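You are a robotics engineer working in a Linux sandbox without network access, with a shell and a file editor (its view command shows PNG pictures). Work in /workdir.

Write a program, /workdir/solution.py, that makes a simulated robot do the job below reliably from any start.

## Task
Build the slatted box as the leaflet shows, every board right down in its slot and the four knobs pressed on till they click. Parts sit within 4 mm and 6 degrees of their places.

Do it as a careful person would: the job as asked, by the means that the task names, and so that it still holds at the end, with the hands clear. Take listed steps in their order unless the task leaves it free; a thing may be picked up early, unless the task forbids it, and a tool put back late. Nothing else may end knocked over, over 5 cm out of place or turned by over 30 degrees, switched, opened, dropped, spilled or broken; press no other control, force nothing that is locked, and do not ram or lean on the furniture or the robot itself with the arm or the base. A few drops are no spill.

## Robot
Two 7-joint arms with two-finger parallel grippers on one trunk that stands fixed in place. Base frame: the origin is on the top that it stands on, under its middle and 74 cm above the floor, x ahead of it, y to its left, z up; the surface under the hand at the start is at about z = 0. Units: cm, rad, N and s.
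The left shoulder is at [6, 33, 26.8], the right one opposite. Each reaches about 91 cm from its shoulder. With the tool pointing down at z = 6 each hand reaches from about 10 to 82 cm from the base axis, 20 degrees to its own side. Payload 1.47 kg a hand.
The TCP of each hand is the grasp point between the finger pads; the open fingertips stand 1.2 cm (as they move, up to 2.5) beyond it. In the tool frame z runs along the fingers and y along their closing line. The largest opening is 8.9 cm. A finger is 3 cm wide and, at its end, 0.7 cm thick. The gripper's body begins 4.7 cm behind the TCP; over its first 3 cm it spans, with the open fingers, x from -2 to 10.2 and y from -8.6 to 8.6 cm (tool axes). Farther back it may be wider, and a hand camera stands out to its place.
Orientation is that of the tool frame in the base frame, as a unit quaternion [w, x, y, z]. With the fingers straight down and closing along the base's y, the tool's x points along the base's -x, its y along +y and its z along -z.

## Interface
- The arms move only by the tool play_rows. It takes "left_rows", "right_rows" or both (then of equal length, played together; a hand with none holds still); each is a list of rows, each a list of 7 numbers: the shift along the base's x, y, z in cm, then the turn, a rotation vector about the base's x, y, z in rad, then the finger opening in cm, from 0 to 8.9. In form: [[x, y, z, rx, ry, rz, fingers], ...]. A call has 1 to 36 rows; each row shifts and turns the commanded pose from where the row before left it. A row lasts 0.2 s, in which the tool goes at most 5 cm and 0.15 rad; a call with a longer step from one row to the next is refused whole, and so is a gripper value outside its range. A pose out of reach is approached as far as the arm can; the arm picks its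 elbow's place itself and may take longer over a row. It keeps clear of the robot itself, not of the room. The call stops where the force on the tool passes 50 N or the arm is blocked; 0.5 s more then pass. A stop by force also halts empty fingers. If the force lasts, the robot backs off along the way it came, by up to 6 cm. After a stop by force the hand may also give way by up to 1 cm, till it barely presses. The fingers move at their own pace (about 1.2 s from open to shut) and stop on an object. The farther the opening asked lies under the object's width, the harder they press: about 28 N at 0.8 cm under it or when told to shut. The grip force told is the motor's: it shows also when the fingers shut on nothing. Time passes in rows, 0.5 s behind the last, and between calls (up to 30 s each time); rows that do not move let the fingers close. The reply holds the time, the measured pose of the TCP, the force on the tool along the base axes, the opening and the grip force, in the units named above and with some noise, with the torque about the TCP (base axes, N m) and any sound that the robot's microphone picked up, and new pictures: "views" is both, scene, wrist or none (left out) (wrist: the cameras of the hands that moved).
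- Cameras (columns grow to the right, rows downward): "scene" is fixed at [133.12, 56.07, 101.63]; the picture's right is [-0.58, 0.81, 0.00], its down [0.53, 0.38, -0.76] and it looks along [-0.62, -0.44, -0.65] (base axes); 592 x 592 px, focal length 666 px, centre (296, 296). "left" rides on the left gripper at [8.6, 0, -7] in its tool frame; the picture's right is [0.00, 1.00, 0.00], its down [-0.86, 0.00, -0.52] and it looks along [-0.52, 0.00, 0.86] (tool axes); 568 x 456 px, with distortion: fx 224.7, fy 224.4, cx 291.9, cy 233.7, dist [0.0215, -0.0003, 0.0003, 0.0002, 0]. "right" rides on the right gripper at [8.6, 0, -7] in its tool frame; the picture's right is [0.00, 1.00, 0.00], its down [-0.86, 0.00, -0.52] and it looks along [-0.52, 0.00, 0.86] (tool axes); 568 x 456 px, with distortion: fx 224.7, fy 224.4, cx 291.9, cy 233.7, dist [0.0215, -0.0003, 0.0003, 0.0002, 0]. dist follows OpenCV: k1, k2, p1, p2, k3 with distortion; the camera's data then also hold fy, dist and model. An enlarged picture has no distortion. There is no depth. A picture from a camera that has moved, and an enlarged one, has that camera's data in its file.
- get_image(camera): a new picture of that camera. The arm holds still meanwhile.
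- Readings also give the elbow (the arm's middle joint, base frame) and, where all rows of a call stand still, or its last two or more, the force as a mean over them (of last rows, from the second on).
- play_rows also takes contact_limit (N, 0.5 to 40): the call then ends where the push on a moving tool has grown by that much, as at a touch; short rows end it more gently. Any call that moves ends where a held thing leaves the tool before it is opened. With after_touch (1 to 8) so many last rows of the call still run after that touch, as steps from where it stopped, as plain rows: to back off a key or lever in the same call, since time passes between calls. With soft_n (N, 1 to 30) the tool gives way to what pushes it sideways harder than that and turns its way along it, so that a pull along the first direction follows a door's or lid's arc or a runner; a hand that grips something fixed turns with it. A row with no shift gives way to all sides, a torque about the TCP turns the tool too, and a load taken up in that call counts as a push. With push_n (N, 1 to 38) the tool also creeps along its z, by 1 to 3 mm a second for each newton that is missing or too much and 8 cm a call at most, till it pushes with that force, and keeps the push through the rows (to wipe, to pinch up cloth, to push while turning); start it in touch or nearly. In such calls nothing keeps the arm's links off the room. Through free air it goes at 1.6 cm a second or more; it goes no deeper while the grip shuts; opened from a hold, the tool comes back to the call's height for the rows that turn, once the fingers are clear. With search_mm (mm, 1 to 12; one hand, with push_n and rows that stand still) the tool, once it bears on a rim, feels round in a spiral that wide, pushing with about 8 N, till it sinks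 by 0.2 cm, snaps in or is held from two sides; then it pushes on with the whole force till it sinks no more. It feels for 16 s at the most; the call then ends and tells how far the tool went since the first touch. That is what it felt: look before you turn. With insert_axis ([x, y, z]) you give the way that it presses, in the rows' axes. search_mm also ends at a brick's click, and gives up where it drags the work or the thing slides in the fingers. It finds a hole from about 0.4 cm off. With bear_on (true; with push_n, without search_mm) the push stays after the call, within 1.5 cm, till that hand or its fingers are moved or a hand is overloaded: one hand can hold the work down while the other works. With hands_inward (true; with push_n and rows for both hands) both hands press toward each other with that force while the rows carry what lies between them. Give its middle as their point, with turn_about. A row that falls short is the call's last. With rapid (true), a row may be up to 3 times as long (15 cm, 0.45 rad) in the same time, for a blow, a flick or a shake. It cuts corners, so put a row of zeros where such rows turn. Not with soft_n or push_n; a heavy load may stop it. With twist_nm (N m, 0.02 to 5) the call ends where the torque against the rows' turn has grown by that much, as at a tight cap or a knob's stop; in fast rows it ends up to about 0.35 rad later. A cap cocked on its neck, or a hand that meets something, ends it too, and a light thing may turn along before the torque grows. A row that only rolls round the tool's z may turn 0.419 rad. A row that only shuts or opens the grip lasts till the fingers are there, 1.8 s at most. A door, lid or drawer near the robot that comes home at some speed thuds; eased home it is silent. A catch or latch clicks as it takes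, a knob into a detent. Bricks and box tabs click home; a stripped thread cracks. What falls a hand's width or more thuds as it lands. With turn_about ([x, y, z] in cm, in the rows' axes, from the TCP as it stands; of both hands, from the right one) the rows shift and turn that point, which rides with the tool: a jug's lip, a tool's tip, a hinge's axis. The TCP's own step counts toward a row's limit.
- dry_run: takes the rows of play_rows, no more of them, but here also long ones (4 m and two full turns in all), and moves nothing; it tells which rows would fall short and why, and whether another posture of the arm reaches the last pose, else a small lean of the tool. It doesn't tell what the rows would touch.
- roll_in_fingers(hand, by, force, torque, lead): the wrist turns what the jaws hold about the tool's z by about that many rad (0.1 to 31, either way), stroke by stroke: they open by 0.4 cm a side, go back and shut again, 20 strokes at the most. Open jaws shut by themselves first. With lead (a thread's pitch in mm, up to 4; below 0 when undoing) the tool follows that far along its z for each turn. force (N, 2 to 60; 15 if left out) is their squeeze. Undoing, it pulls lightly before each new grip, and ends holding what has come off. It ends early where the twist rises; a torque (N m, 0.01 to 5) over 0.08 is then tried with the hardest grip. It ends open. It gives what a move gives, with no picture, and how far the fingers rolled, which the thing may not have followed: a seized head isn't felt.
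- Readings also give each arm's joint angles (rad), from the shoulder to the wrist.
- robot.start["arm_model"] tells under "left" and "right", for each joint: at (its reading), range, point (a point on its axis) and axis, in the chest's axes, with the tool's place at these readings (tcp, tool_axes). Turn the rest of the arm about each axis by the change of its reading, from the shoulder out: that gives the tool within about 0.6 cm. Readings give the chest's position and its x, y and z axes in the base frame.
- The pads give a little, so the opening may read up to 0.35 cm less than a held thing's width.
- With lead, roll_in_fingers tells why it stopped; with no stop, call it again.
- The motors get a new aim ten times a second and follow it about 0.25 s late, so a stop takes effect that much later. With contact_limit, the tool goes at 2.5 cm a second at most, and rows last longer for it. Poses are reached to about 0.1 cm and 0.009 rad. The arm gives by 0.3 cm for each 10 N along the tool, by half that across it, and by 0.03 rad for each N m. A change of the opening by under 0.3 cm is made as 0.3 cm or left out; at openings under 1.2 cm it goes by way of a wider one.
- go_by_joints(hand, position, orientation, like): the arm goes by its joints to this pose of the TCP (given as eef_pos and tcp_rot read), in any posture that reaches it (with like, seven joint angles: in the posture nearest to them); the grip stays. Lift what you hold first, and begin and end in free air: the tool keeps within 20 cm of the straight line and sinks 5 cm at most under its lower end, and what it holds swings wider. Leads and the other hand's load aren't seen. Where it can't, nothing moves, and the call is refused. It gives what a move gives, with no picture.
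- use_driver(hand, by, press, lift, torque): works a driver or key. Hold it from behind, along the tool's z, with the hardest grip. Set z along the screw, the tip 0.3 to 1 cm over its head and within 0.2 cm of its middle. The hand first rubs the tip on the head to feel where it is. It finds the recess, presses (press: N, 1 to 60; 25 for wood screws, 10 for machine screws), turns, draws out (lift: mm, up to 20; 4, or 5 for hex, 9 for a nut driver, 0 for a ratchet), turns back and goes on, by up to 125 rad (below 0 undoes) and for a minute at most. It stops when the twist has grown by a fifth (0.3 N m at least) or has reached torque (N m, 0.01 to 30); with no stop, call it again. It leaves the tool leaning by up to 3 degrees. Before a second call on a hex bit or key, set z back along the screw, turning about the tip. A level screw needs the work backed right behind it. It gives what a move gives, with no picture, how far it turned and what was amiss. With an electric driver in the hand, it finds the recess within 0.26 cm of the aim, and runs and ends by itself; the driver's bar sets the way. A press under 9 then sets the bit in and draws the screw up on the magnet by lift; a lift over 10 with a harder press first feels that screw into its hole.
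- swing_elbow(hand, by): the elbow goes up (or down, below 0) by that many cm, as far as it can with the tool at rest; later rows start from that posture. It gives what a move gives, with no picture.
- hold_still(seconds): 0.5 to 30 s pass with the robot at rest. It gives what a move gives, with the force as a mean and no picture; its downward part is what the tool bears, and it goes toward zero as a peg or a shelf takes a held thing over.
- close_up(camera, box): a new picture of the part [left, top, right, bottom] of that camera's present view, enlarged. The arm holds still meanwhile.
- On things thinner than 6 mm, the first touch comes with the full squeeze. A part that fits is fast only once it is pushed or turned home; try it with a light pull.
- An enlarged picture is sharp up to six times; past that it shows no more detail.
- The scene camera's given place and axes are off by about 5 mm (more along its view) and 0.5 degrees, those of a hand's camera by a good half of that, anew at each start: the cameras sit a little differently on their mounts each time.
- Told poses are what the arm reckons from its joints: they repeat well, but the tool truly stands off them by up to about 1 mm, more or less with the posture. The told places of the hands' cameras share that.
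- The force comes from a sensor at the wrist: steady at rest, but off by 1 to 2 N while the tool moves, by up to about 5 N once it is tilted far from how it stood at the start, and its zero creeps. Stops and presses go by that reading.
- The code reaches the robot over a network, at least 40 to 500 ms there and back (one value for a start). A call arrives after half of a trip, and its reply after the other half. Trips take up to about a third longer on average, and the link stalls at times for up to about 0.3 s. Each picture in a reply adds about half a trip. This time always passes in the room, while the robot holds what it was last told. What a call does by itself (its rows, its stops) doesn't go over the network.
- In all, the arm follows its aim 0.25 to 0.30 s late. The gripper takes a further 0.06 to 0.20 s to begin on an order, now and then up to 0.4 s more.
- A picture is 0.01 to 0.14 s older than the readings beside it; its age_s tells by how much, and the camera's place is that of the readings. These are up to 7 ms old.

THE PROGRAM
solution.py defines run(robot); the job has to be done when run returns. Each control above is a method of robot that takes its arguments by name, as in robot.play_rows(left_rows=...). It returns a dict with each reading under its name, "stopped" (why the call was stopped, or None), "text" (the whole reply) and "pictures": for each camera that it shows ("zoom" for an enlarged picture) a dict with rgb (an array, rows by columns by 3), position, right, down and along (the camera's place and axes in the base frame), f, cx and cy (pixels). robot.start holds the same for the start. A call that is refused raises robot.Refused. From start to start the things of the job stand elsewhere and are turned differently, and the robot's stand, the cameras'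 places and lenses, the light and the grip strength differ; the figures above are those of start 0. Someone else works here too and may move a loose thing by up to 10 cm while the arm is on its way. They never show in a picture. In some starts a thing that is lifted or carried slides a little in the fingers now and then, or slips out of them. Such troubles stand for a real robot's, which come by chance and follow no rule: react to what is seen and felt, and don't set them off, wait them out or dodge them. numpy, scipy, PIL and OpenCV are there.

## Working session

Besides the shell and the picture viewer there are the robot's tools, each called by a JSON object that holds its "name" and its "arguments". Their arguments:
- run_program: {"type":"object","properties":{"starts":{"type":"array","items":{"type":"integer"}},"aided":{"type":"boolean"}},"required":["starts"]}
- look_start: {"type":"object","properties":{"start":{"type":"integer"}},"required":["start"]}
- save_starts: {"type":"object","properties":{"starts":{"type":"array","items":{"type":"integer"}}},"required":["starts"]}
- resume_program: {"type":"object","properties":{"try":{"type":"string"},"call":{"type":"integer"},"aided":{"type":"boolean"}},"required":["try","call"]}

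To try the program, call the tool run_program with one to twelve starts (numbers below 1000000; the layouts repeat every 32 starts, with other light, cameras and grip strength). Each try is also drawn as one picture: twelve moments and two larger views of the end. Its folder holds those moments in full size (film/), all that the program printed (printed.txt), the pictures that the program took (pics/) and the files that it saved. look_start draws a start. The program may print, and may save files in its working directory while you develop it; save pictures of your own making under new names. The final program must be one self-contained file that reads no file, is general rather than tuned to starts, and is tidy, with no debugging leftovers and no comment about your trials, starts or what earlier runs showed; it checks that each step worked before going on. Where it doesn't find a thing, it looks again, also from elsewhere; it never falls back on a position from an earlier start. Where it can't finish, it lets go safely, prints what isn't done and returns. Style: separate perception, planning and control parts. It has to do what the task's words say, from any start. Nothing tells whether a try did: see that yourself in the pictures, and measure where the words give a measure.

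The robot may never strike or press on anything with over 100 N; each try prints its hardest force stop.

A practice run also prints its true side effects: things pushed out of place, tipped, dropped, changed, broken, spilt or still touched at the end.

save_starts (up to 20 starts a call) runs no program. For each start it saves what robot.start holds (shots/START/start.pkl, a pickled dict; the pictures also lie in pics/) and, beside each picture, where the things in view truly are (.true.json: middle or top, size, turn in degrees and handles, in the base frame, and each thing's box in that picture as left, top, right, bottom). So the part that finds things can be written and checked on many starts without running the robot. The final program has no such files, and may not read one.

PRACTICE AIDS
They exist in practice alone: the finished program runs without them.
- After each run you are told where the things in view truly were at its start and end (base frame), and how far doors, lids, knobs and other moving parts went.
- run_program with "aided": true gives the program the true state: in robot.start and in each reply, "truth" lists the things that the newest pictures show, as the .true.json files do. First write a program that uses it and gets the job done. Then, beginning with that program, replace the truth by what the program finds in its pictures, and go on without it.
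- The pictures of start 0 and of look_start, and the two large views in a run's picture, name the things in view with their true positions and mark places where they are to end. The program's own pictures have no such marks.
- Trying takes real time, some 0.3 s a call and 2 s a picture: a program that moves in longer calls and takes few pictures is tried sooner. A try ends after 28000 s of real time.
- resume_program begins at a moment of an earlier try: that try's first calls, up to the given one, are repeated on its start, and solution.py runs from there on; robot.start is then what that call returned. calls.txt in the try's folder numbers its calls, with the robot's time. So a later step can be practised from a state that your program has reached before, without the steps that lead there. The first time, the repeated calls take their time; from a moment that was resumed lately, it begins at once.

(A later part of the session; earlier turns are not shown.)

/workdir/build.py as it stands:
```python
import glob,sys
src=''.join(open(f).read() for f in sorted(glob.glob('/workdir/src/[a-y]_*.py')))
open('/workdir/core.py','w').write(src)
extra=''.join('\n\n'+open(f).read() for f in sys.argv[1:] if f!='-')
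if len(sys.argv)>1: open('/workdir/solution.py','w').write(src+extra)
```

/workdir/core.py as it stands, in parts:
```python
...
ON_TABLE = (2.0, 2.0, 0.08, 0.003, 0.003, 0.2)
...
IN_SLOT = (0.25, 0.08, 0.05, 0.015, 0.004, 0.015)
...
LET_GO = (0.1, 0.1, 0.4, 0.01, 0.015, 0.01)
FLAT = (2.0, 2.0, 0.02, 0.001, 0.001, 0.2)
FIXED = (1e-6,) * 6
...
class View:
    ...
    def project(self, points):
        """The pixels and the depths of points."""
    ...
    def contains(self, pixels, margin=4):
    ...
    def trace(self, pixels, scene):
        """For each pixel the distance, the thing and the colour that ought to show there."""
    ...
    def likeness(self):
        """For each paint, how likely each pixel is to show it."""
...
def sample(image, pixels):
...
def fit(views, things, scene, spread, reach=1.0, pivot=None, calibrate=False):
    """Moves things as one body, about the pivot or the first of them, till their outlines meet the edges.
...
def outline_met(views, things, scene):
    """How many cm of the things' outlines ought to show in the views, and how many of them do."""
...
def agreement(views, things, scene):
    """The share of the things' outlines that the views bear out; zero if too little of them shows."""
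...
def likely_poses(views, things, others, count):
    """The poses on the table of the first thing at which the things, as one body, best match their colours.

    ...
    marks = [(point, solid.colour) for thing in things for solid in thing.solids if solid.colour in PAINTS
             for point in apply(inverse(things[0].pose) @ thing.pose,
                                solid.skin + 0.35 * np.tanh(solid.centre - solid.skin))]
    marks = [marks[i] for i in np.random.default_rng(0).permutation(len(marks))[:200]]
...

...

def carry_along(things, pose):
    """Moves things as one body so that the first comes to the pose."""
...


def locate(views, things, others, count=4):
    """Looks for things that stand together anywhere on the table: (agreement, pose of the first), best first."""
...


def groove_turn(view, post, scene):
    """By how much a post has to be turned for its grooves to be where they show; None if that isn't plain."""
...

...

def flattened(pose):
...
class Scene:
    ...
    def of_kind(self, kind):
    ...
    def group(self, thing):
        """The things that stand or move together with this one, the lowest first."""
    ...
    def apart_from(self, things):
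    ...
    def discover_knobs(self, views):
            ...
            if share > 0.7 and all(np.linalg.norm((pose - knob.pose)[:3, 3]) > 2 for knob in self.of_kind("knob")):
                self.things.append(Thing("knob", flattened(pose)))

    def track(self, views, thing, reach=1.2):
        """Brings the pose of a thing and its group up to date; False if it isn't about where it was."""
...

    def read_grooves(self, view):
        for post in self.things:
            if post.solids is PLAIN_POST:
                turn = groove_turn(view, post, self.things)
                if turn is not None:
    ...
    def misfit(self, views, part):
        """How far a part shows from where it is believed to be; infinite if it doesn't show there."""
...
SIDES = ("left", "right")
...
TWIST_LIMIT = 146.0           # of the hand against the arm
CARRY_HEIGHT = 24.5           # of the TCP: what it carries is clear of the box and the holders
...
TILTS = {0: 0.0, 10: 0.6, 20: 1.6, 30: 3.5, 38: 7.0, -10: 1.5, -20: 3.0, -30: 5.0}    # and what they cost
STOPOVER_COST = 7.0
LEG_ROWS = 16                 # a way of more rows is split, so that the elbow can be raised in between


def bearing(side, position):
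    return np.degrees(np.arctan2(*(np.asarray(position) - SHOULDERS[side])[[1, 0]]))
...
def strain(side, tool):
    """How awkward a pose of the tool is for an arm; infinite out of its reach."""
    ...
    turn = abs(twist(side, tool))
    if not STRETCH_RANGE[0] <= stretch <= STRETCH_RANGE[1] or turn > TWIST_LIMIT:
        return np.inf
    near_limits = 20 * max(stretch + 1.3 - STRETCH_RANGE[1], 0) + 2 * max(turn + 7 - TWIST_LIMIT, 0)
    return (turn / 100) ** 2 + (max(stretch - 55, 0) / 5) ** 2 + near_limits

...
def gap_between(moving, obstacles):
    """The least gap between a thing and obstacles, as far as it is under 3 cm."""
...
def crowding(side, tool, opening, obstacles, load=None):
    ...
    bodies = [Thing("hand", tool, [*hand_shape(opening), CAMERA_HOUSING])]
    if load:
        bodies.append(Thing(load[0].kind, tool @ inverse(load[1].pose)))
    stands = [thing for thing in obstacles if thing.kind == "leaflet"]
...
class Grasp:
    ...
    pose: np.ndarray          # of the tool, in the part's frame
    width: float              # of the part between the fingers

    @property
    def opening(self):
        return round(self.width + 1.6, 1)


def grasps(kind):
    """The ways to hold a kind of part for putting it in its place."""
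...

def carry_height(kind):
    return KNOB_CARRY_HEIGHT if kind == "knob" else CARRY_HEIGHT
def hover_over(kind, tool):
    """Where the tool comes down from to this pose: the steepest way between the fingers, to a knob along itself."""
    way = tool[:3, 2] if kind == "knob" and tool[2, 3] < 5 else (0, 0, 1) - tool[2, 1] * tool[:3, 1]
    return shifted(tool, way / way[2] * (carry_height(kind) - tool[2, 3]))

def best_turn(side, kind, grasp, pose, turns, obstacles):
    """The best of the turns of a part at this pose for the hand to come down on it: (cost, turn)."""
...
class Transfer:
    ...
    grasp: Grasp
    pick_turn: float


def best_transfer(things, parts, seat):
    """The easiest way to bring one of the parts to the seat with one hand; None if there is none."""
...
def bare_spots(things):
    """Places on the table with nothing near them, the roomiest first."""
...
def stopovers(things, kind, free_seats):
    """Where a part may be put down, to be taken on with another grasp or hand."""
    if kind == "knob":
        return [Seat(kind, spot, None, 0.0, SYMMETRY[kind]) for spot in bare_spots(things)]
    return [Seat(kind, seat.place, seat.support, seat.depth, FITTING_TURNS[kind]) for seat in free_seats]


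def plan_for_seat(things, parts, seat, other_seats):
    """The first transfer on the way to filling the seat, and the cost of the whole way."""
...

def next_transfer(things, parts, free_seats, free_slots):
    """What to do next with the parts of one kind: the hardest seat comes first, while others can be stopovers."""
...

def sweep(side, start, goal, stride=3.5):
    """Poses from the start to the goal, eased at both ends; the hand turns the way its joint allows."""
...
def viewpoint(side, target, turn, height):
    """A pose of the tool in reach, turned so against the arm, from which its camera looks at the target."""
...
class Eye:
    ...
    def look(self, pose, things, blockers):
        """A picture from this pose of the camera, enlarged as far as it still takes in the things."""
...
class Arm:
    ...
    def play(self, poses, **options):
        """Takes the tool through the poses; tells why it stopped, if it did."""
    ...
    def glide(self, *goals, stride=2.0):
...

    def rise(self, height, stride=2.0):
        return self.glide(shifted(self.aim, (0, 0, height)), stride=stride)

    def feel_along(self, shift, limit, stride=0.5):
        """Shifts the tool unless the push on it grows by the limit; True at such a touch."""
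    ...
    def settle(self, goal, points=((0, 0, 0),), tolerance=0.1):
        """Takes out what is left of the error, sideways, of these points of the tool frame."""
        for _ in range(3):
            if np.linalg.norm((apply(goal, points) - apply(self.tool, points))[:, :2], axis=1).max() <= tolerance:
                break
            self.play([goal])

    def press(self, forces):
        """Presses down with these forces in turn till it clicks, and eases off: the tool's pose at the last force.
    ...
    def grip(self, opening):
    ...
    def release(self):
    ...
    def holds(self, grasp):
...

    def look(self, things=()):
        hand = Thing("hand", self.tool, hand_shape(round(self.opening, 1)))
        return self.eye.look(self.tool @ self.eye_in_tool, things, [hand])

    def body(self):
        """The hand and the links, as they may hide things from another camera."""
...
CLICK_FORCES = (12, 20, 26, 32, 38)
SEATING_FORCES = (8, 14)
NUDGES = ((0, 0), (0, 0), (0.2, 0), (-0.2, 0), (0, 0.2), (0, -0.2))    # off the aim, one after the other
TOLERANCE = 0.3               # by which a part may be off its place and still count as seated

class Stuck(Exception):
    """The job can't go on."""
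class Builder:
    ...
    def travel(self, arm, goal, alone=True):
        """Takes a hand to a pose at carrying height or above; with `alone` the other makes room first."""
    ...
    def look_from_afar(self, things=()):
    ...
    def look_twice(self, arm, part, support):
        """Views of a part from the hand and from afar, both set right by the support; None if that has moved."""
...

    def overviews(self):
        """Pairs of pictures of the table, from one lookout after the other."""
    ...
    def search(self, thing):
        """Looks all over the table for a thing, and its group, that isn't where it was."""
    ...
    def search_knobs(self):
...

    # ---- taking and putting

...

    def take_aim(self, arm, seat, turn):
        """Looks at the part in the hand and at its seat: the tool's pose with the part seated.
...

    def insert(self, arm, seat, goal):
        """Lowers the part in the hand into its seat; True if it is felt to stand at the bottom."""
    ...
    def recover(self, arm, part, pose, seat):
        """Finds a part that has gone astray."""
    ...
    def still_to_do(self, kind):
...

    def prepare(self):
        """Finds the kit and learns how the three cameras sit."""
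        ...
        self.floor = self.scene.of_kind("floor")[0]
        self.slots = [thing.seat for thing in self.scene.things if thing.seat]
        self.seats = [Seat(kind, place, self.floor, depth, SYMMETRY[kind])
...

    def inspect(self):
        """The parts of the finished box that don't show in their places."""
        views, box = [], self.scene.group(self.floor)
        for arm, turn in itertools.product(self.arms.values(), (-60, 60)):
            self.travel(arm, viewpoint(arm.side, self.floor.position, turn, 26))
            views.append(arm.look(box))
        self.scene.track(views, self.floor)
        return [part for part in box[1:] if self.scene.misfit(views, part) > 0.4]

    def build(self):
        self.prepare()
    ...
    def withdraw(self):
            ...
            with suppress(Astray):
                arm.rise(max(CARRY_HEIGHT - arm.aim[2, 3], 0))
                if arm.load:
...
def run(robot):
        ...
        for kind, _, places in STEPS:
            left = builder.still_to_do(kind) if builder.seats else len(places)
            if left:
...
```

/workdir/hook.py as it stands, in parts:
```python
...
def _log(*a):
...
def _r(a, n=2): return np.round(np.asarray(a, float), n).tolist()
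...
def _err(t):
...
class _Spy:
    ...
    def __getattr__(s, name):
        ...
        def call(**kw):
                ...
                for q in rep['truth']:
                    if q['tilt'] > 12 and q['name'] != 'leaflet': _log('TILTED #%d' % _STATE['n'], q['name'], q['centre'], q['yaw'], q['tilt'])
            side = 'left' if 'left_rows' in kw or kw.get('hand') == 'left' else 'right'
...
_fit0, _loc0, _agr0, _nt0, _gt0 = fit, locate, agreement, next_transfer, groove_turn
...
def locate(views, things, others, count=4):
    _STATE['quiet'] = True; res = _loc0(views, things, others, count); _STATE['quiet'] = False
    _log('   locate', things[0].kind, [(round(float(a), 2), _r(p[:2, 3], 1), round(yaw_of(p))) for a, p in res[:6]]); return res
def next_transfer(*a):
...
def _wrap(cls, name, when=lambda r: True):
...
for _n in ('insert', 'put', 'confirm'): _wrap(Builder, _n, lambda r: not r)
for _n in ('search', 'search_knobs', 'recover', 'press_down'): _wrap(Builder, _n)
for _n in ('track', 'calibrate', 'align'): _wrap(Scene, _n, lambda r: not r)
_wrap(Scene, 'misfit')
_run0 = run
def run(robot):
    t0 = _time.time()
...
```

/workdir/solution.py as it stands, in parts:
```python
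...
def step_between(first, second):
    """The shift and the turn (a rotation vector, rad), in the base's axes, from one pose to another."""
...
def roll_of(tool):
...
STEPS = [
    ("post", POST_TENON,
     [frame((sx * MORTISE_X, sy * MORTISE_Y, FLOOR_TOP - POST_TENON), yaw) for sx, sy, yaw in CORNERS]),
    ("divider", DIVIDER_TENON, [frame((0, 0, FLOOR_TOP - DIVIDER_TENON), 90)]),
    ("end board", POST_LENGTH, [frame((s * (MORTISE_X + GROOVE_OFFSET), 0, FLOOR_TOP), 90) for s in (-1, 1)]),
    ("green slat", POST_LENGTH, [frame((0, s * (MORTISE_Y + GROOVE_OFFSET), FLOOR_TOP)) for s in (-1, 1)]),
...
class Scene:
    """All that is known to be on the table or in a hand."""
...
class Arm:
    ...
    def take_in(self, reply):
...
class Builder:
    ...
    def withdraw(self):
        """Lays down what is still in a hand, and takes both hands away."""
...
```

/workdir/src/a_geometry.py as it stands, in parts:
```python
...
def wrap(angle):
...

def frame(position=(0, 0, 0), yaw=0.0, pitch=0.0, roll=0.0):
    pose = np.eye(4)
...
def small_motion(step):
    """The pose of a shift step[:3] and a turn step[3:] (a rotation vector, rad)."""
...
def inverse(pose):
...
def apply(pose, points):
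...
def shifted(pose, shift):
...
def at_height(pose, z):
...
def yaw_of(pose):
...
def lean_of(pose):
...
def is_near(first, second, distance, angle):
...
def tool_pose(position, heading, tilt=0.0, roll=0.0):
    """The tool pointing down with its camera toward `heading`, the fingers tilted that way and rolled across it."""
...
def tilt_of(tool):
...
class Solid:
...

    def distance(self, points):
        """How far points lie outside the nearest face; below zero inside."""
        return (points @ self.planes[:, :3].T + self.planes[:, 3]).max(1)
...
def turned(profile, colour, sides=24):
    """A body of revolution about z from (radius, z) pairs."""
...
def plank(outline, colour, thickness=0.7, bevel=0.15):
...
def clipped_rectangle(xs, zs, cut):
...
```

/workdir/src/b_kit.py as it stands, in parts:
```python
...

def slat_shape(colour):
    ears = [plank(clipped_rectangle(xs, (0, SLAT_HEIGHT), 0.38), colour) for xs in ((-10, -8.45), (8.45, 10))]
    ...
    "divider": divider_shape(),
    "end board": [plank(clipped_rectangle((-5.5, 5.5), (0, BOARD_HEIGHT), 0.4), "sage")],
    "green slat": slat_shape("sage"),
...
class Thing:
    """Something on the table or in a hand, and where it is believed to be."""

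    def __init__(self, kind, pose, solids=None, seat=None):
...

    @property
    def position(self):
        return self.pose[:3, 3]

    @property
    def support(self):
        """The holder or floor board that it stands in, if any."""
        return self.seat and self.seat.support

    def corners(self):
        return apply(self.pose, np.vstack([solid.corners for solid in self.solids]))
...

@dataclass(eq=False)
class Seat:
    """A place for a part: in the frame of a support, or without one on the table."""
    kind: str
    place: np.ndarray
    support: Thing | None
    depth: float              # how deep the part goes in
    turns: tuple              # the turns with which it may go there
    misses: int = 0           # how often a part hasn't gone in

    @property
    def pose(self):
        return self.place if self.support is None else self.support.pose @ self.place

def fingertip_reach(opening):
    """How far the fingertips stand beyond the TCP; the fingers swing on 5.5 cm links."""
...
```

```bash
cd /workdir && rm -rf src_v18 && cp -r src src_v18 && cat > edit.py <<'EOF'
def sub(path, old, new):
    s = open(path).read()
    assert s.count(old) == 1, (path, s.count(old), old)
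    open(path, 'w').write(s.replace(old, new))
def between(path, start, end, new):
    s = open(path).read()
    a = s.index(start); b = s.index(end, a) if end else len(s)
    open(path, 'w').write(s[:a] + new + s[b:])
A, B, C, D, E, F = ('src/%s.py' % n for n in ('a_geometry', 'b_kit', 'c_perception', 'd_planning', 'e_control', 'f_job'))
EOF
python - <<'EOF'
from edit import *
sub(A, '''def frame(position''', '''def unit(vector):
    return vector / np.linalg.norm(vector)


def frame(position''')
sub(A, '''    def distance(self, points):
        """How far points lie outside''', '''    @property
    def marks(self):
        """Points just under the skin, which show in its colour even if the body is a little off."""
        return self.skin + 0.35 * np.tanh(self.centre - self.skin)

    def distance(self, points):
        """How far points lie outside''')

sub(B, '''def slat_shape(colour):''', '''def end_board_shape():
    """The board round its hand hole."""
    stiles = [plank(clipped_rectangle(xs, (0, BOARD_HEIGHT), 0.4), "sage") for xs in ((-5.5, -2.75), (2.75, 5.5))]
    return stiles + [plank([(-5, low), (5, low), (5, high), (-5, high)], "sage")
                     for low, high in ((0, 5.6), (7.7, BOARD_HEIGHT))]


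def slat_shape(colour):''')
sub(B, '''[plank(clipped_rectangle((-5.5, 5.5), (0, BOARD_HEIGHT), 0.4), "sage")],''', '''end_board_shape(),''')
sub(B, '''    misses: int = 0           # how often a part hasn't gone in
''', '')
sub(B, '''    """Something on the table or in a hand, and where it is believed to be."""
''', '''    """Something on the table or in a hand, and where it is believed to be; a part that has fallen has no seat."""
''')
sub(B, '''    @property
    def support(self):''', '''    @property
    def middle(self):
        return apply(self.pose, (0, 0, self.height / 2))

    @property
    def height(self):
        return max(solid.corners[:, 2].max() for solid in self.solids)

    @property
    def support(self):''')
sub(B, '''def fingertip_reach(opening):''', '''def table_seat(pose):
    return Seat("knob", pose, None, 0.0, SYMMETRY["knob"])


def fingertip_reach(opening):''')

# ---------------- perception
sub(C, '''FLAT = (2.0,''', '''FALLEN = (0.7, 0.7, 0.7, 0.15, 0.15, 0.15)
AS_FOUND = (0.2, 0.2, 0.2, 0.02, 0.02, 0.02)
FLAT = (2.0,''')
sub(C, '''             for point in apply(inverse(things[0].pose) @ thing.pose,
                                solid.skin + 0.35 * np.tanh(solid.centre - solid.skin))]''',
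       '''             for point in apply(inverse(things[0].pose) @ thing.pose, solid.marks)]''')
sub(C, '''def carry_along(things, pose):''', '''def paint_evidence(view, points, paint, others):
    """How much a view speaks for a paint at points, or against it; zero where other things hide or explain it."""
    pixels = np.dstack(np.meshgrid(*(np.arange(0, size, 2) for size in view.rgb.shape[1::-1])))
    distance, owner, colour = view.trace(pixels.reshape(-1, 2), others)
    distance[(colour == paint) | [thing is not None and thing.kind == "leaflet" for thing in owner]] = 0
    telling = cv2.erode(np.minimum(distance, 1000).reshape(pixels.shape[:2]), np.ones((3, 3)))
    pixels, depth = view.project(points)
    shows = view.contains(pixels) & (depth > 1)
    shows &= np.linalg.norm(points - view.pose[:3, 3], axis=-1) < sample(telling, pixels / 2) + 0.5
    return shows * (sample(view.likeness[paint], pixels) - 0.4)


def likely_falls(views, part, others, count):
    """The poses, however turned, at which a part best fills the space where the views show its paint."""
    cell, low, shape = 0.5, np.array([10, -75, -0.25]), np.array([160, 300, 32])
    cells = low + cell * np.moveaxis(np.indices(shape), 0, -1)
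    paint, middle = part.solids[0].colour, np.array([0, 0, part.height / 2])
    evidence = sum(paint_evidence(view, cells.reshape(shape[0], -1, 3), paint, others) for view in views)
    evidence = evidence.reshape(shape)
    evidence[..., 0] = -1
    rng, swarm = np.random.default_rng(0), 400
    marks = rng.permutation(np.vstack([solid.marks for solid in part.solids if solid.colour == paint]))[:120] - middle

    def merit_of(middles, turns):
        points = middles[:, None] + marks @ turns.as_matrix().transpose(0, 2, 1)
        indices = np.clip(np.round((points - low) / cell).astype(int), 0, shape - 1)
        return evidence[tuple(indices.T)].mean(0)

    weights = np.maximum(evidence, 0).ravel() ** 4 + 1e-12
    middles = rng.choice(cells.reshape(-1, 3), swarm, p=weights / weights.sum())
    turns = Rotation.from_quat(rng.normal(size=(swarm, 4)))
    merits = merit_of(middles, turns)
    for boldness in np.geomspace(1, 0.03, 400):
        tried = (middles + rng.normal(0, 2.0 * boldness, (swarm, 3)),
                 Rotation.from_rotvec(rng.normal(0, 0.6 * boldness, (swarm, 3))) * turns)
        gains = merit_of(*tried) - merits
        better = gains > 0
        middles[better], turns[better], merits[better] = tried[0][better], tried[1][better], (merits + gains)[better]
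    poses = []
    for best in np.argsort(-merits):
        pose = small_motion(np.r_[middles[best], turns[best].as_rotvec()]) @ frame(-middle)
        if len(poses) < count and not any(is_near(pose @ frame(yaw=turn), other, 2.0, 25)
                                          for other in poses for turn in FITTING_TURNS[part.kind]):
            poses.append(pose)
    return poses


def carry_along(things, pose):''')
between(C, 'def locate(', 'def groove_turn', '''def ranked(views, things, others, poses, spread):
    """Fits things as one body from each of these poses of the first: (agreement, fitted pose), best first."""
    before, scene, results = things[0].pose, [*things, *others], []
    for pose in poses:
        carry_along(things, pose)
        fit(views, things, scene, spread, reach=1.5)
        due, met = outline_met(views, things, scene)
        results.append((2 * met - due, met / max(due, 5.0), things[0].pose))
    carry_along(things, before)
    return [result[1:] for result in sorted(results, key=lambda result: -result[0])]


def locate(views, things, others, count=4):
    """Looks for things that stand together anywhere on the table: (agreement, pose of the first), best first."""
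    return ranked(views, things, others, likely_poses(views, things, others, count), ON_TABLE)


''')
sub(C, '''                self.things.append(Thing("knob", flattened(pose)))''', '''                self.things.append(Thing("knob", flattened(pose), seat=table_seat(flattened(pose))))''')
sub(C, '''    def read_grooves(self, view):''', '''    def find_seated(self, views, part, seat):
        """Takes note if a part that was lost just over this seat has dropped into it."""
        lost = part.pose
        if seat.support and np.linalg.norm((seat.pose - lost)[:2, 3]) < 4:
            turn = min(seat.turns, key=lambda turn: abs(wrap(yaw_of(inverse(seat.pose) @ lost) - turn)))
            part.pose = seat.pose @ frame(yaw=turn)
            if self.misfit(views, part) < 0.8:
                part.seat = seat
                return True
        part.pose = lost
        return False

    def find_fallen(self, views, part, least_share):
        """Finds a part however it lies; False if the views don't show it."""
        others = self.apart_from([part])
        part.solids = PLAIN_POST if part.kind == "post" else part.solids
        share, pose = ranked(views, [part], others, likely_falls(views, part, others, 10), FALLEN)[0]
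        if share < least_share:
            return False
        part.pose, part.seat = pose, None
        self.rest_on_table(part)
        if part.kind == "knob" and lean_of(part.pose) < 20 and part.position[2] < 0.8:
            part.pose = flattened(part.pose)
            part.seat = table_seat(part.pose)
        return True

    def refit(self, views, part):
        """Corrects the pose of a part that is in no seat; False if it doesn't show about there."""
        fit(views, [part], self.things, AS_FOUND)
        self.rest_on_table(part)
        return agreement(views, [part], self.things) > 0.5

    @staticmethod
    def rest_on_table(part):
        lowest = part.corners()[:, 2].min()
        if lowest < 0.3:
            part.pose = shifted(part.pose, (0, 0, -lowest))

    def read_grooves(self, view):''')
sub(C, '''            if post.solids is PLAIN_POST:
''', '''            if post.solids is PLAIN_POST and post.seat:
''')

# ---------------- planning
sub(D, '''STOPOVER_COST = 7.0
''', '''STOPOVER_COST = 7.0
MEETING_POINT = (48, 0, 27)   # where one hand passes a part to the other
''')
sub(D, '''def bearing(side, position):''', '''# Where a part that lies flat is taken across its edges: the middle between the fingers, and the width there.
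SLAT_RIMS = [((x, 0, 2.3), 4.0) for x in (-6, -3, 0, 3, 6)]
RIMS = {"post": [((0, 0, z), 2.6) for z in (2.9, 4.4)], "divider": [((x, 0, 5.2), 8.0) for x in (-4.9, 4.9)],
        "end board": [((x, 0, 2.8), 5.6) for x in (-0.7, 0.7)], "green slat": SLAT_RIMS, "cream slat": SLAT_RIMS,
        "knob": []}


def other_side(side):
    return SIDES[1 - SIDES.index(side)]


def bearing(side, position):''')
sub(D, ''' or turn > TWIST_LIMIT:
''', ''' or turn > TWIST_LIMIT or tool[2, 2] > -0.55:
''')
sub(D, '''    return (turn / 100) ** 2 + (max(stretch - 55, 0) / 5) ** 2 + near_limits''', '''    return (turn / 100) ** 2 + (max(stretch - 55, 0) / 5) ** 2 + near_limits''')
sub(D, '''    if load:
        bodies.append''', '''    if bodies[0].corners()[:, 2].min() < 0:
        return np.inf
    if load:
        bodies.append''')
sub(D, '''    width: float              # of the part between the fingers

    @property
    def opening(self):
        return round(self.width + 1.6, 1)
''', '''    width: float              # of the part between the fingers
    by_rims: bool = False     # with the fingertips right down on what the part lies on

    @property
    def opening(self):
        return round(min(self.width + 1.6, 8.9), 1)
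''')
sub(D, '''@dataclass
class Grasp:''', '''@dataclass(eq=False)
class Grasp:''')
sub(D, '''def carry_height(kind):''', '''def slot_grasps(kind):
    """The ways to hold a kind of part for standing it in any slot."""
    for grasp, offset in itertools.product(grasps(kind), (0, -2, 2, -4, 4)):
        if offset == 0 or kind in ("divider", "end board"):
            yield replace(grasp, cost=grasp.cost + abs(offset) / 2, pose=shifted(grasp.pose, (offset, 0, 0)))


def rim_grasps(kind):
    """The ways to pick up a kind of part that lies flat."""
    for (middle, width), sense, tilt in itertools.product(RIMS[kind], (-90, 90), (0, 20, -20, 30)):
        if kind == "post":
            depth, squares = width / 2, [tool_pose(middle, heading, tilt=sense) for heading in (0, 90, 180, 270)]
        else:
            depth, squares = THICKNESS / 2, [tool_pose(middle, 0, roll=sense)]
        lowest = fingertip_reach(width) * np.cos(np.radians(tilt)) + 1.62 * abs(np.sin(np.radians(tilt)))
        for square in squares:
            yield Grasp(2 * TILTS[tilt], square @ frame((0, 0, depth - lowest - 0.15), pitch=tilt), width, True)


def carry_height(kind):''')
sub(D, '''    return shifted(tool, way / way[2] * (carry_height(kind) - tool[2, 3]))''', '''    return shifted(tool, way / way[2] * (carry_height(kind) - tool[2, 3])) if abs(way[2]) > 0.3 else tool''')
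sub(D, '''@dataclass
class Transfer:
    """One hand's taking of a part to a seat; the part is first turned as its symmetry allows."""
''', '''@dataclass
class Handover:
    """The other hand's taking over of a part."""
    cost: float
    grasp: Grasp
    pose: np.ndarray          # of the part


@dataclass
class Transfer:
    """A hand's taking of a part to a seat; the part is first turned as its symmetry allows."""
''')
sub(D, '''    pick_turn: float

''', '''    pick_turn: float
    handover: Handover | None = None

''')
sub(D, '''        return [Seat(kind, spot, None, 0.0, SYMMETRY[kind]) for spot in bare_spots(things)]
    return [Seat(kind, seat.place, seat.support, seat.depth, FITTING_TURNS[kind]) for seat in free_seats]
''', '''        return [table_seat(spot) for spot in bare_spots(things)]
    return [replace(seat, turns=FITTING_TURNS[kind]) for seat in free_seats]


def occupants(seat, parts):
    return [part for part in parts if part.seat and np.linalg.norm(part.position - seat.pose[:3, 3]) < 1]
''')
between(D, 'def next_transfer(', 'def sweep(', '''def next_transfer(things, parts, seats, free_seats):
    """What to do next to fill the seats with the parts: the hardest comes first, while others can be stopovers."""
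    plans = [plan_for_seat(things, occupants(seat, parts) or parts, seat,
                           [other for other in free_seats if other is not seat])
             for seat in [seat for seat in seats if seat in free_seats] or seats]
    plans = [plan for plan in plans if plan[1]]
    return max(plans, key=lambda plan: plan[0])[1] if plans else None


def best_handover(side, first, second):
    """The easiest pose for a hand to pass on a part: each hand comes down on it from its own side."""
    held = {side: first, other_side(side): second}
    left, right = (held[side].pose for side in SIDES)
    up, leftward = -unit(left[:3, 2] + right[:3, 2]), unit(right[:3, 2] - left[:3, 2])
    middle = np.eye(4)
    middle[:3] = np.column_stack([np.cross(leftward, up), leftward, up, (left + right)[:3, 3] / 2])
    poses = [frame(MEETING_POINT, yaw) @ inverse(middle) for yaw in range(-45, 46, 15)]
    return min((Handover(sum(strain(side, pose @ held[side].pose) for side in SIDES), second, pose) for pose in poses),
               key=lambda handover: handover.cost)


def hands_apart(first, second):
    """Whether two hands can hold a part at once, and the second can come up to it."""
    def hand(grasp, opening, back=0.0):
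        return Thing("hand", grasp.pose @ frame((0, 0, -back)), [*hand_shape(opening), CAMERA_HOUSING])

    others = [hand(second, second.opening, back) for back in (0, 3, 6)]
    return gap_between(hand(first, first.opening), others) > 0.8


def rescue(things, part, seats):
    """The easiest way to stand a fallen part in one of the seats, with one hand or both; None if there is none."""
    kind, others = part.kind, [thing for thing in things if thing is not part]
    upright = sorted(slot_grasps(kind), key=lambda grasp: grasp.cost)

    @lru_cache(None)
    def easiest_seat(side, grasp):
        return min(((best_turn(side, kind, grasp, seat.pose, seat.turns, others)[0], seat) for seat in seats),
                   key=lambda choice: choice[0], default=(np.inf, None))

    picks = [(*best_turn(side, kind, grasp, part.pose, SYMMETRY[kind], things if grasp.by_rims else others),
              side, grasp) for side in SIDES for grasp in [*upright, *rim_grasps(kind)]]
    best = None
    for effort, turn, side, first in sorted(picks, key=lambda pick: pick[0] + pick[3].cost):
        for second in upright if first.by_rims else [first]:
            cost, limit = effort + first.cost, best.cost if best else np.inf
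            handover = None
            if first.by_rims and cost + STOPOVER_COST + second.cost < limit:
                handover = best_handover(side, first, second)
                cost += STOPOVER_COST + second.cost + handover.cost
            if cost < limit and (not first.by_rims or handover and hands_apart(first, second)):
                extra, seat = easiest_seat(other_side(side) if handover else side, second)
                if cost + extra < limit:
                    best = Transfer(cost + extra, side, part, seat, first, turn, handover)
    return best


''')

# ---------------- control
sub(E, '''        for _ in range(3):
            if np.linalg.norm((apply(goal, points) - apply(self.tool, points))[:, :2], axis=1).max() <= tolerance:
                break
''', '''        for _ in range(3):
            misses = apply(goal, points) - apply(self.tool, points)
            if np.linalg.norm(misses[:, :2], axis=1).max() <= tolerance or np.abs(misses[:, 2]).max() > 0.5:
                break
''')
sub(E, '''        """Takes out what is left of the error, sideways, of these points of the tool frame."""''',
       '''        """Takes out what is left of the sideways error of these points of the tool frame, unless it is held up."""''')
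sub(E, '''    def rise(self, height, stride=2.0):
        return self.glide(shifted(self.aim, (0, 0, height)), stride=stride)
''', '''    def rise(self, height):
        self.glide(shifted(self.aim, (0, 0, height)))

    def rise_to(self, height):
        if self.aim[2, 3] < height - 0.2:
            self.glide(at_height(self.aim, height))
''')
sub(E, '''    def look(self, things=()):
        hand = Thing("hand", self.tool, hand_shape(round(self.opening, 1)))
        return self.eye.look(self.tool @ self.eye_in_tool, things, [hand])
''', '''    def look(self, things=(), blockers=()):
        hand = Thing("hand", self.tool, hand_shape(round(self.opening, 1)))
        return self.eye.look(self.tool @ self.eye_in_tool, things, [hand, *blockers])
''')

# ---------------- job
sub(F, '''NUDGES = ((0, 0), (0, 0), (0.2, 0), (-0.2, 0), (0, 0.2), (0, -0.2))    # off the aim, one after the other
''', '''# Where a part is tried, off the aim, while it catches on the rim of its seat.
NUDGES = ((0, 0), (0.1, 0.1), (-0.1, -0.1), (0.1, -0.1), (-0.1, 0.1), (0.25, 0), (-0.25, 0), (0, 0.25), (0, -0.25))
''')
sub(F, '''    def overviews(self):''', '''    def look_round(self, spot, radius):
        """Views of what is round a spot, from two sides and from afar."""
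        arm, views = self.arms["left" if spot[1] > 0 else "right"], []
        area = [Thing("area", frame((*spot[:2], 0)), [turned([(radius, 0), (radius, 10)], "plain", sides=8)])]
        for turn in (-60, 60):
            self.travel(arm, viewpoint(arm.side, (*spot[:2], 3), turn, 25))
            views.append(arm.look(area))
        return [*views, self.look_from_afar(area)]

    def overviews(self):''')
between(F, '    # ---- taking and putting', '    def take_aim', '''    def recover(self, part, seats):
        """Finds a part that has gone astray: in one of these seats, or wherever it has got to."""
        scene, part.seat = self.scene, None
        for arm in self.arms.values():
            arm.rise_to(CARRY_HEIGHT)
        views = self.look_round(part.middle, 22)
        if any(scene.find_seated(views, part, seat) for seat in seats):
            return
        for views in itertools.chain([views], ([*views, self.look_from_afar()] for views in self.overviews())):
            if scene.find_fallen(views, part, 0.4):
                radius = np.linalg.norm(part.corners() - part.middle, axis=1).max() + 3
                if scene.find_fallen(self.look_round(part.middle, radius), part, 0.55):
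                    return
        raise Stuck(f"a {part.kind} has fallen and can't be found")

    # ---- taking and putting

    def sight(self, arm, transfer):
        """Looks at a part from where it is to be taken; False if the plan has to be made anew."""
        part, scene = transfer.part, self.scene
        planned = part.pose = part.pose @ frame(yaw=transfer.pick_turn)
        arm.asked_opening = transfer.grasp.opening
        self.travel(arm, hover_over(part.kind, part.pose @ transfer.grasp.pose))
        view = arm.look(scene.group(part))
        if not part.seat:
            if not scene.refit([view, self.look_from_afar([part])], part):
                raise Astray
            return is_near(part.pose, planned, 1.0, 5)
        if not scene.track([view], part):
            self.search(part)
            return False
        if part.support:
            fit([view], [part], scene.things, IN_SLOT, reach=0.7)
        else:
            part.pose = frame((*part.position[:2], 0), yaw_of(planned))
            part.seat = table_seat(part.pose)
        scene.read_grooves(view)
        if part.solids is PLAIN_POST:
            self.travel(arm, viewpoint(arm.side, part.position, 0, 22))
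            scene.read_grooves(arm.look([part]))
            return False
        return is_near(part.pose, planned, 1.5, 8)

    def seize(self, arm, part, grasp, way_back):
        """Comes up to a part from that far back and grips it; if the fingers don't get it, goes back there."""
        goal = part.pose @ grasp.pose
        near = shifted(goal, 5.5 * unit(way_back))
        arm.glide(shifted(goal, way_back), near)
        arm.settle(near, tolerance=0.15)
        if not arm.feel_along((goal - near)[:3, 3], 6):
            arm.settle(goal)
            if grasp.by_rims and arm.feel_along((0, 0, -0.9), 3, stride=0.15):
                arm.rise(0.35)
            arm.grip(0)
            if arm.holds(grasp):
                arm.load, part.seat = (part, grasp), None
                return True
            arm.grip(grasp.opening)
        arm.glide(shifted(goal, way_back))
        return False

    def take(self, arm, part, grasp):
        """Comes down on a part, grips it and lifts it."""
        goal = part.pose @ grasp.pose
        way_up = (hover_over(part.kind, goal) - goal)[:3, 3]
        if not self.seize(arm, part, grasp, way_up):
            raise Astray
        arm.glide(shifted(arm.aim, way_up), stride=1.5)

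    def hand_over(self, giver, handover):
        """Passes the part in one hand to the other."""
        (part, grasp), taker = giver.load, self.arms[other_side(giver.side)]
        self.travel(giver, handover.pose @ grasp.pose)
        taker.asked_opening = handover.grasp.opening
        for _ in range(3):
            self.travel(taker, part.pose @ handover.grasp.pose @ frame((0, 0, -10)), alone=False)
            giver.grip(0)
            self.scene.refit([taker.look([part], giver.body()), giver.look([part], taker.body()),
                              self.look_from_afar([part])], part)
            giver.load = (part, replace(grasp, pose=inverse(part.pose) @ giver.tool))
            if self.seize(taker, part, handover.grasp, -9 * taker.aim[:3, 2]):
                giver.release()
                giver.glide(giver.aim @ frame((0, 0, -8)))
                return taker
        raise Stuck(f"a {part.kind} can't be passed to the other hand")

''')
between(F, '    def insert(', '    def prepare(', '''    def lower(self, arm, seat, goal, limit):
        """Lowers the tool till the push grows by the limit, slowly near the rim and the bottom: by how much it is short."""
        heights = [arm.aim[2, 3] - goal[2, 3]]
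        while heights[-1] > -1.4:
            heights.append(heights[-1] - (0.5 if 1.0 < heights[-1] < seat.depth - 0.8 else 0.2))
        arm.play([shifted(arm.aim, (0, 0, height - heights[0])) for height in heights[1:]], contact_limit=limit)
        return arm.tool[2, 3] - goal[2, 3]

    def insert(self, arm, seat, goal):
        """Lowers the part in the hand into its seat; True if it is felt to stand at the bottom."""
        corners = apply(goal @ inverse(arm.tool), arm.load[0].corners())
        foot = apply(inverse(goal), corners[corners[:, 2] < corners[:, 2].min() + 0.5])
        for nudge in NUDGES:
            above = shifted(goal, seat.pose[:3, :3] @ (*nudge, seat.depth + 0.7))
            arm.glide(above, stride=1.5)
            arm.settle(above, foot)
            short = self.lower(arm, seat, goal, 7)
            if not seat.support:
                return True
            if not -0.4 < short - seat.depth < 0.4:
                break
        return abs(self.lower(arm, seat, goal, 11) if short > 0.4 else short) < 0.4

    def put(self, arm, seat, grasp):
        """Brings the part in the hand to a seat and lets it go there; False if it doesn't get in."""
        part, others = arm.load[0], self.scene.apart_from([arm.load[0]])
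        for _ in range(1 if part.kind == "knob" else 2):
            cost, turn = best_turn(arm.side, part.kind, grasp, seat.pose, seat.turns, others)
            if cost == np.inf:
                return False
            self.travel(arm, hover_over(part.kind, seat.pose @ frame(yaw=turn) @ grasp.pose))
            goal = self.take_aim(arm, seat, turn)
            if goal is None:
                self.search(seat.support)
                continue
            if (not is_near(arm.load[1].pose, grasp.pose, 0.6, 4)
                    and best_turn(arm.side, part.kind, arm.load[1], seat.pose, [turn], others)[0] == np.inf):
                if seat.support is self.floor:
                    return False
                goal = seat.pose @ frame(yaw=turn) @ grasp.pose      # the slot levels a part that has swung
                arm.glide(at_height(goal, arm.aim[2, 3]))
            elif seat.support and arm.aim[2, 3] > goal[2, 3] + seat.depth + 4:
                arm.glide(shifted(goal, (0, 0, seat.depth + 2.5)))
                goal = self.take_aim(arm, seat, turn)
            if goal is not None and self.insert(arm, seat, goal):
                arm.release()
                part.pose, part.seat = seat.pose @ frame(yaw=turn), seat
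                arm.rise_to(max(carry_height(part.kind), arm.aim[2, 3] + 4))
                return True
            arm.rise_to(carry_height(part.kind))
        return False

    def press_down(self, arm, part, grasp, forces):
        """Presses with the shut fingertips on a part's top where it was held: by how much that is then too high."""
        back, top = arm.aim, apply(part.pose, (grasp.pose[0, 3], 0, part.height))
        tip = (-np.clip(tilt_of(back) / 12, -1.3, 1.3), 0, fingertip_reach(0))
        on_top = shifted(back, top - apply(back, tip))
        above = at_height(on_top, max(back[2, 3], on_top[2, 3] + 1.5))
        arm.grip(0)
        arm.glide(above)
        arm.settle(above)
        touched = arm.feel_along((0, 0, (on_top - above)[2, 3] - 1.3), 5, stride=0.25)
        lowest = apply(arm.press(forces) if touched else arm.tool, tip)
        arm.asked_opening = grasp.opening
        arm.glide(above)
        return lowest[2] - top[2] if touched else np.inf

    def confirm(self, arm, part, grasp):
        """Makes sure that a part that has been let go in the box is right down in its place; False if it isn't."""
        self.travel(arm, hover_over(part.kind, part.pose @ grasp.pose))
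        if part.kind == "knob":
            clicks = arm.clicks
            for _ in range(2):
                height = self.press_down(arm, part, grasp, CLICK_FORCES)
                if arm.clicks > clicks:
                    return True
            return height < TOLERANCE
        views = self.look_twice(arm, part, part.support)
        return (views and self.scene.misfit(views, part) < TOLERANCE
                or self.press_down(arm, part, grasp, SEATING_FORCES) < TOLERANCE)

    def carry_out(self, transfer):
        arm, part, grasp, seats = self.arms[transfer.side], transfer.part, transfer.grasp, [transfer.seat]
        try:
            if not self.sight(arm, transfer):
                return
            seats += [part.seat] if part.seat else []
            seats += stopovers(self.scene.things, part.kind, self.vacant(self.slots, part.kind))
            self.take(arm, part, grasp)
            if transfer.handover:
                arm, grasp = self.hand_over(arm, transfer.handover), transfer.handover.grasp
            if not any(self.put(arm, seat, grasp) for seat in seats):
                raise Stuck(f"a {part.kind} goes neither into its place nor back")
        except Astray:
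            self.recover(part, seats)
        if part.seat in self.seats and not self.confirm(arm, part, grasp):
            self.recover(part, [])

    # ---- the steps

    def vacant(self, seats, kind):
        """Those of the seats for this kind of part in which nothing stands."""
        return [seat for seat in seats if seat.kind == kind and not occupants(seat, self.scene.of_kind(kind))]

    def unfilled(self, kind):
        """The seats in the box that haven't got their part of this kind for good."""
        return [seat for seat in self.seats
                if seat.kind == kind and all(thing.seat is not seat for thing in self.scene.things)]

    def plan(self, kind):
        things, free_seats = self.scene.things, self.vacant(self.slots + self.seats, kind)
        parts = [part for part in self.scene.of_kind(kind) if part.seat not in self.seats]
        for part in parts:
            if not part.seat:
                return rescue(things, part, stopovers(things, kind, free_seats))
        return next_transfer(things, parts, self.unfilled(kind), free_seats)

    def do_step(self, kind):
        for _ in range(6 * len(self.unfilled(kind)) + 6):
            if kind == "knob" and all(knob.seat in self.seats for knob in self.scene.of_kind(kind)):
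                self.search_knobs()
            transfer = self.plan(kind)
            if not transfer:
                raise Stuck(f"there is no way to bring a {kind} to its place")
            self.carry_out(transfer)
            if not self.unfilled(kind):
                return
        raise Stuck(f"too many attempts at a {kind}")

''')
sub(F, '''        self.slots = [thing.seat for thing in self.scene.things if thing.seat]''', '''        self.slots = [thing.seat for thing in self.scene.things if thing.support]''')
between(F, '    def inspect(', '    def build(', '''    def inspect(self):
        """The parts at the top of the finished box that don't show in their places."""
        views = self.look_round(self.floor.position, 16)[:2]
        self.scene.track(views, self.floor)
        return [part for part in self.scene.group(self.floor)[1:]
                if part.kind not in ("post", "green slat") and self.scene.misfit(views, part) > 0.7]

''')
s = open(F).read().replace('arm.rise(max(CARRY_HEIGHT - arm.aim[2, 3], 0))', 'arm.rise_to(CARRY_HEIGHT)').replace('builder.still_to_do(kind)', 'len(builder.unfilled(kind))')
open(F, 'w').write(s)
EOF
python build.py && python -c "import core"
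```

```text
(no output)
```

```bash
cd /workdir && python - <<'EOF'
from edit import *
H='hook.py'
sub(H, "_run0 = run\n", '''_ranked0, _rescue0, _ff0 = ranked, rescue, Scene.find_fallen
def ranked(views, things, others, poses, spread):
    q = _STATE.get('quiet'); _STATE['quiet'] = True; res = _ranked0(views, things, others, poses, spread); _STATE['quiet'] = q
    if spread is FALLEN: _log('   ranked', [(round(float(a), 2), _r(apply(p, (0, 0, things[0].height / 2)), 1), _r(p[:3, 2], 1)) for a, p in res[:4]])
    return res
def rescue(*a):
    t0 = _time.process_time(); t = _rescue0(*a)
    _log('EVENT rescue', t and '%s %s rims %s tilt %.0f roll %.0f grasp %s -> %s %s cost %.1f' % (t.side, t.part.kind, t.grasp.by_rims, tilt_of(t.part.pose @ frame(yaw=t.pick_turn) @ t.grasp.pose), roll_of(t.part.pose @ frame(yaw=t.pick_turn) @ t.grasp.pose), _r(t.grasp.pose[:3, 3], 1), t.handover and (_r(t.handover.grasp.pose[:3, 3], 1), round(tilt_of(t.handover.grasp.pose))), _r(t.seat.pose[:3, 3], 0), t.cost), '%.0fs' % (_time.process_time() - t0))
    return t
def _ff(self, views, part, share):
    pack = lambda t: (t.kind, t.pose, t.solids is PLAIN_POST)
    _pk.dump(dict(views=[dict(rgb=cv2.imencode('.png', v.rgb.astype(np.uint8))[1], focal=v.focal, centre=v.centre, told=v.told, mount=v.camera.mount, cast=v.camera.cast, blockers=[(b.pose, [s.corners for s in b.solids]) for b in v.blockers]) for v in views], others=[pack(t) for t in self.things if t is not part], part=pack(part), truth=_STATE['truth']), open('hunt%03d.pkl' % _STATE['n'], 'wb'))
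    t0 = _time.process_time(); r = _ff0(self, views, part, share)
    _log('EVENT #%d find_fallen %s -> %s %s lean %.0f %s %.0fs' % (_STATE['n'], part.kind, r, _r(part.middle, 1), lean_of(part.pose), _err(part), _time.process_time() - t0)); return r
Scene.find_fallen = _ff
_wrap(Scene, 'find_seated', lambda r: r)
_wrap(Scene, 'refit', lambda r: not r)
_wrap(Builder, 'seize', lambda r: not r)
_lower0 = Builder.lower
def _lower(self, arm, seat, goal, limit):
    r = _lower0(self, arm, seat, goal, limit)
    if abs(r) > 0.4: _log('EVENT #%d lower %s short %.2f' % (_STATE['n'], seat.kind, r))
    return r
Builder.lower = _lower
_run0 = run
''')
sub(H, "    _STATE['quiet'] = True; res = _loc0(views, things, others, count); _STATE['quiet'] = False\n", "    res = _loc0(views, things, others, count)\n")
sub(H, "for _n in ('search', 'search_knobs', 'recover', 'press_down')", "for _n in ('search', 'search_knobs', 'press_down')")
sub(H, "if q['tilt'] > 12 and q['name'] != 'leaflet': _log('TILTED", "if q['tilt'] > 12 and q['name'] != 'leaflet' and not _STATE.get('drops'): _log('TILTED")
EOF
cat > drop.py <<'EOF'
# ---- development: lets parts fall on purpose, to practise the recovery
def _drop(self, arm, goal, rng):
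    poses = sweep(arm.side, arm.aim, goal, 3.5); k = int(rng.integers(1, len(poses) + 1))
    poses = poses[:k + 3] + [poses[:k + 3][-1]] * 3
    rows = [[*step_between(a, b), 0.0 if i < k else 5.0] for i, (a, b) in enumerate(zip([arm.aim, *poses], poses))]
    arm.asked_opening = 5.0
    _log('EVENT DROP', arm.load[0].kind, _r(poses[k][:3, 3], 0))
    arm.take_in(arm.robot.play_rows(**{arm.side + '_rows': np.round(rows, 5).tolist()}))
_take0, _carry0 = Builder.take, Builder.carry_out
def _carry(self, transfer):
    _STATE['transfer'] = transfer; return _carry0(self, transfer)
def _take(self, arm, part, grasp):
    seated = part.seat; _take0(self, arm, part, grasp); t = _STATE['transfer']
    if seated and _STATE['drops'].get(part.kind, 0) > 0:
        _STATE['drops'][part.kind] -= 1
        if _STATE['drops'][part.kind] == 0:
            turn = best_turn(arm.side, part.kind, grasp, t.seat.pose, t.seat.turns, self.scene.apart_from([part]))[1]
            _drop(self, arm, hover_over(part.kind, t.seat.pose @ frame(yaw=turn) @ grasp.pose), _STATE['rng'])
Builder.take, Builder.carry_out = _take, _carry
_STATE['drops'] = {'none': 0}
_run1 = _run0
def _quick(robot):
    _STATE['rng'] = rng = np.random.default_rng(int(robot.start['pictures']['scene']['rgb'].sum()))
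    b = Builder(robot); b.prepare()
    for kind in KINDS(rng):
        _STATE['drops'] = {kind: 1}
        try:
            for _ in range(7):
                fallen = [p for p in b.scene.of_kind(kind) if not p.seat]
                if not fallen and not _STATE['drops'][kind]: _log('EVENT OK', kind); print('OK', kind); break
                t = b.plan(kind)
                if not t: raise Stuck('no plan')
                b.carry_out(t)
            else: raise Stuck('too many')
        except Stuck as e:
            _log('EVENT FAIL', kind, e); print('FAIL', kind, e); b.withdraw()
def _full(robot):
    _STATE['rng'] = rng = np.random.default_rng(int(robot.start['pictures']['scene']['rgb'].sum()))
    _STATE['drops'] = {k: int(rng.integers(1, 1 + len(p))) for k, _, p in STEPS if k in KINDS(np.random.default_rng(int(rng.bit_generator.seed_seq.entropy)))}
    _run1(robot)
EOF
cat > q1.py <<'EOF'
KINDS = lambda rng: ['green slat', 'end board', 'post', 'divider', 'knob']
_run0 = _quick
EOF
python build.py hook.py drop.py q1.py && python -c "
import ast;ast.parse(open('solution.py').read())"; cat dv.py | head -30; cat t17.py
```

```text
from core import *
import core, pickle, time
import stats
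def undist(c):
    c=dict(c)
    if 'dist' in c:
        K=np.array([[c['f'],0,c['cx']-.5],[0,c['fy'],c['cy']-.5],[0,0,1]]); K2=K.copy(); K2[1,1]=c['f']
        c['rgb']=cv2.undistort(c['rgb'],K,np.array(c['dist']),None,K2)
    return c
def tool_of(r,h):
    T=np.eye(4); q=r[h+'_tcp_rot']; T[:3,:3]=Rotation.from_quat([*q[1:],q[0]]).as_matrix(); T[:3,3]=r[h+'_eef_pos']; return T
def hand_of(r,h): return Thing('hand',tool_of(r,h),hand_shape(r[h+'_opening']))
def draw(view,things,scene,scale=1,reach=0.12):
    im=cv2.resize(view.rgb[:,:,::-1].astype(np.uint8),None,fx=scale,fy=scale,interpolation=cv2.INTER_CUBIC)
    for t in things:
        for e in outline(view,t,scene):
            tg,ok=find_edge(view,e,reach); px=view.project(e.points)[0]
            for a,o in zip(px,ok):
                cv2.circle(im,tuple(int(v) for v in np.round((a+.5)*scale-.5)),1 if scale>1 else 0,(255,0,0) if o else (0,0,255),-1)
    return im
def rack(kind):
    R={'post holder':[('post',(x,y,1.0)) for x in(-3.1,3.1) for y in(-3.1,3.1)],
       'board holder':[('end board',(0,-4.3,.8)),('divider',(0,0,.8)),('end board',(0,4.3,.8))],
       'slat holder':[('cream slat',(0,6.3,.5)),('green slat',(0,2.1,.5)),('cream slat',(0,-2.1,.5)),('green slat',(0,-6.3,.5))]}.get(kind,[])
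    return [Thing(kind,frame())]+[Thing(k,frame(p)) for k,p in R]
from dv import *
import sys,re
def load(run): return pickle.load(open(f'runs/{run}/calls.pkl','rb'))
def pic(C,k):
    p=dict(list(C[k-1][2]['pictures'].values())[0]); p['rgb']=cv2.imdecode(p['rgb'],1); return p
def last(C,k,side):
    for n,kw,r in C[:k][::-1]:
        if side+'_eef_pos' in r: return r
_cams={}
def camera(run,st,C,name):
    if (run,name) not in _cams:
        txt=open(f'runs/{run}/log.txt').read()
        m=re.findall(r'mount \[(.*?)\] \[(.*?)\]',txt) if name!='scene' else re.findall(r'align \[(.*?)\] \[(.*?)\]',txt)
        a,b=m[{'right':0,'left':-1,'scene':0}[name]]; f=lambda s:[float(v) for v in s.split(',')]
        cam=Camera(small_motion(np.r_[f(a),np.radians(f(b))]))
        k=[i for i,c in enumerate(C,1) if c[1].get('camera')==name][0]; View(cam,pic(C,k)).hue
        _cams[run,name]=cam
    return _cams[run,name]
def view(run,st,C,k):
    name=C[k-1][1]['camera']; bl=[hand_of(last(C,k,s),s) for s in SIDES if name in (s,'scene')]
    return View(camera(run,st,C,name),pic(C,k),bl)
def crop(v,im,scale,centre,half,size=560):
    px,d=v.project(np.array(centre)); r=half*v.focal/d; x,y=(px+.5)*scale; r*=scale
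    M=np.array([[size/2/r,0,size/2-x*size/2/r],[0,size/2/r,size/2-y*size/2/r]]); return cv2.warpAffine(im,M,(size,size),flags=cv2.INTER_AREA)
if __name__=='__main__':
    ims=[]
    for run,k,p in (('017_start48',298,(41.42,10.9,15.37)),('017_start48',299,(41.42,10.9,15.37)),('017_start41',336,(42.2,3.7,15.45))):
        st,C=load(run); v=view(run,st,C,k); t=Thing('knob',frame(p)); ims.append(crop(v,draw(v,[t],[t],4),4,t.position+(0,0,1),3))
    cv2.imwrite('pics/a.png',np.hstack(ims))
```

```bash
cd /workdir && cat > q1.py <<'EOF'
KINDS = lambda rng: ['green slat', 'end board', 'post', 'divider', 'knob']
_run0 = _quick
_rescue1 = rescue
def rescue(things, part, seats):
    return _rescue1(things, part, [s for s in seats if part.kind in ('post', 'divider', 'knob') or s.support.kind != 'floor'])
EOF
python build.py hook.py drop.py q1.py
```

```text
(no output)
```

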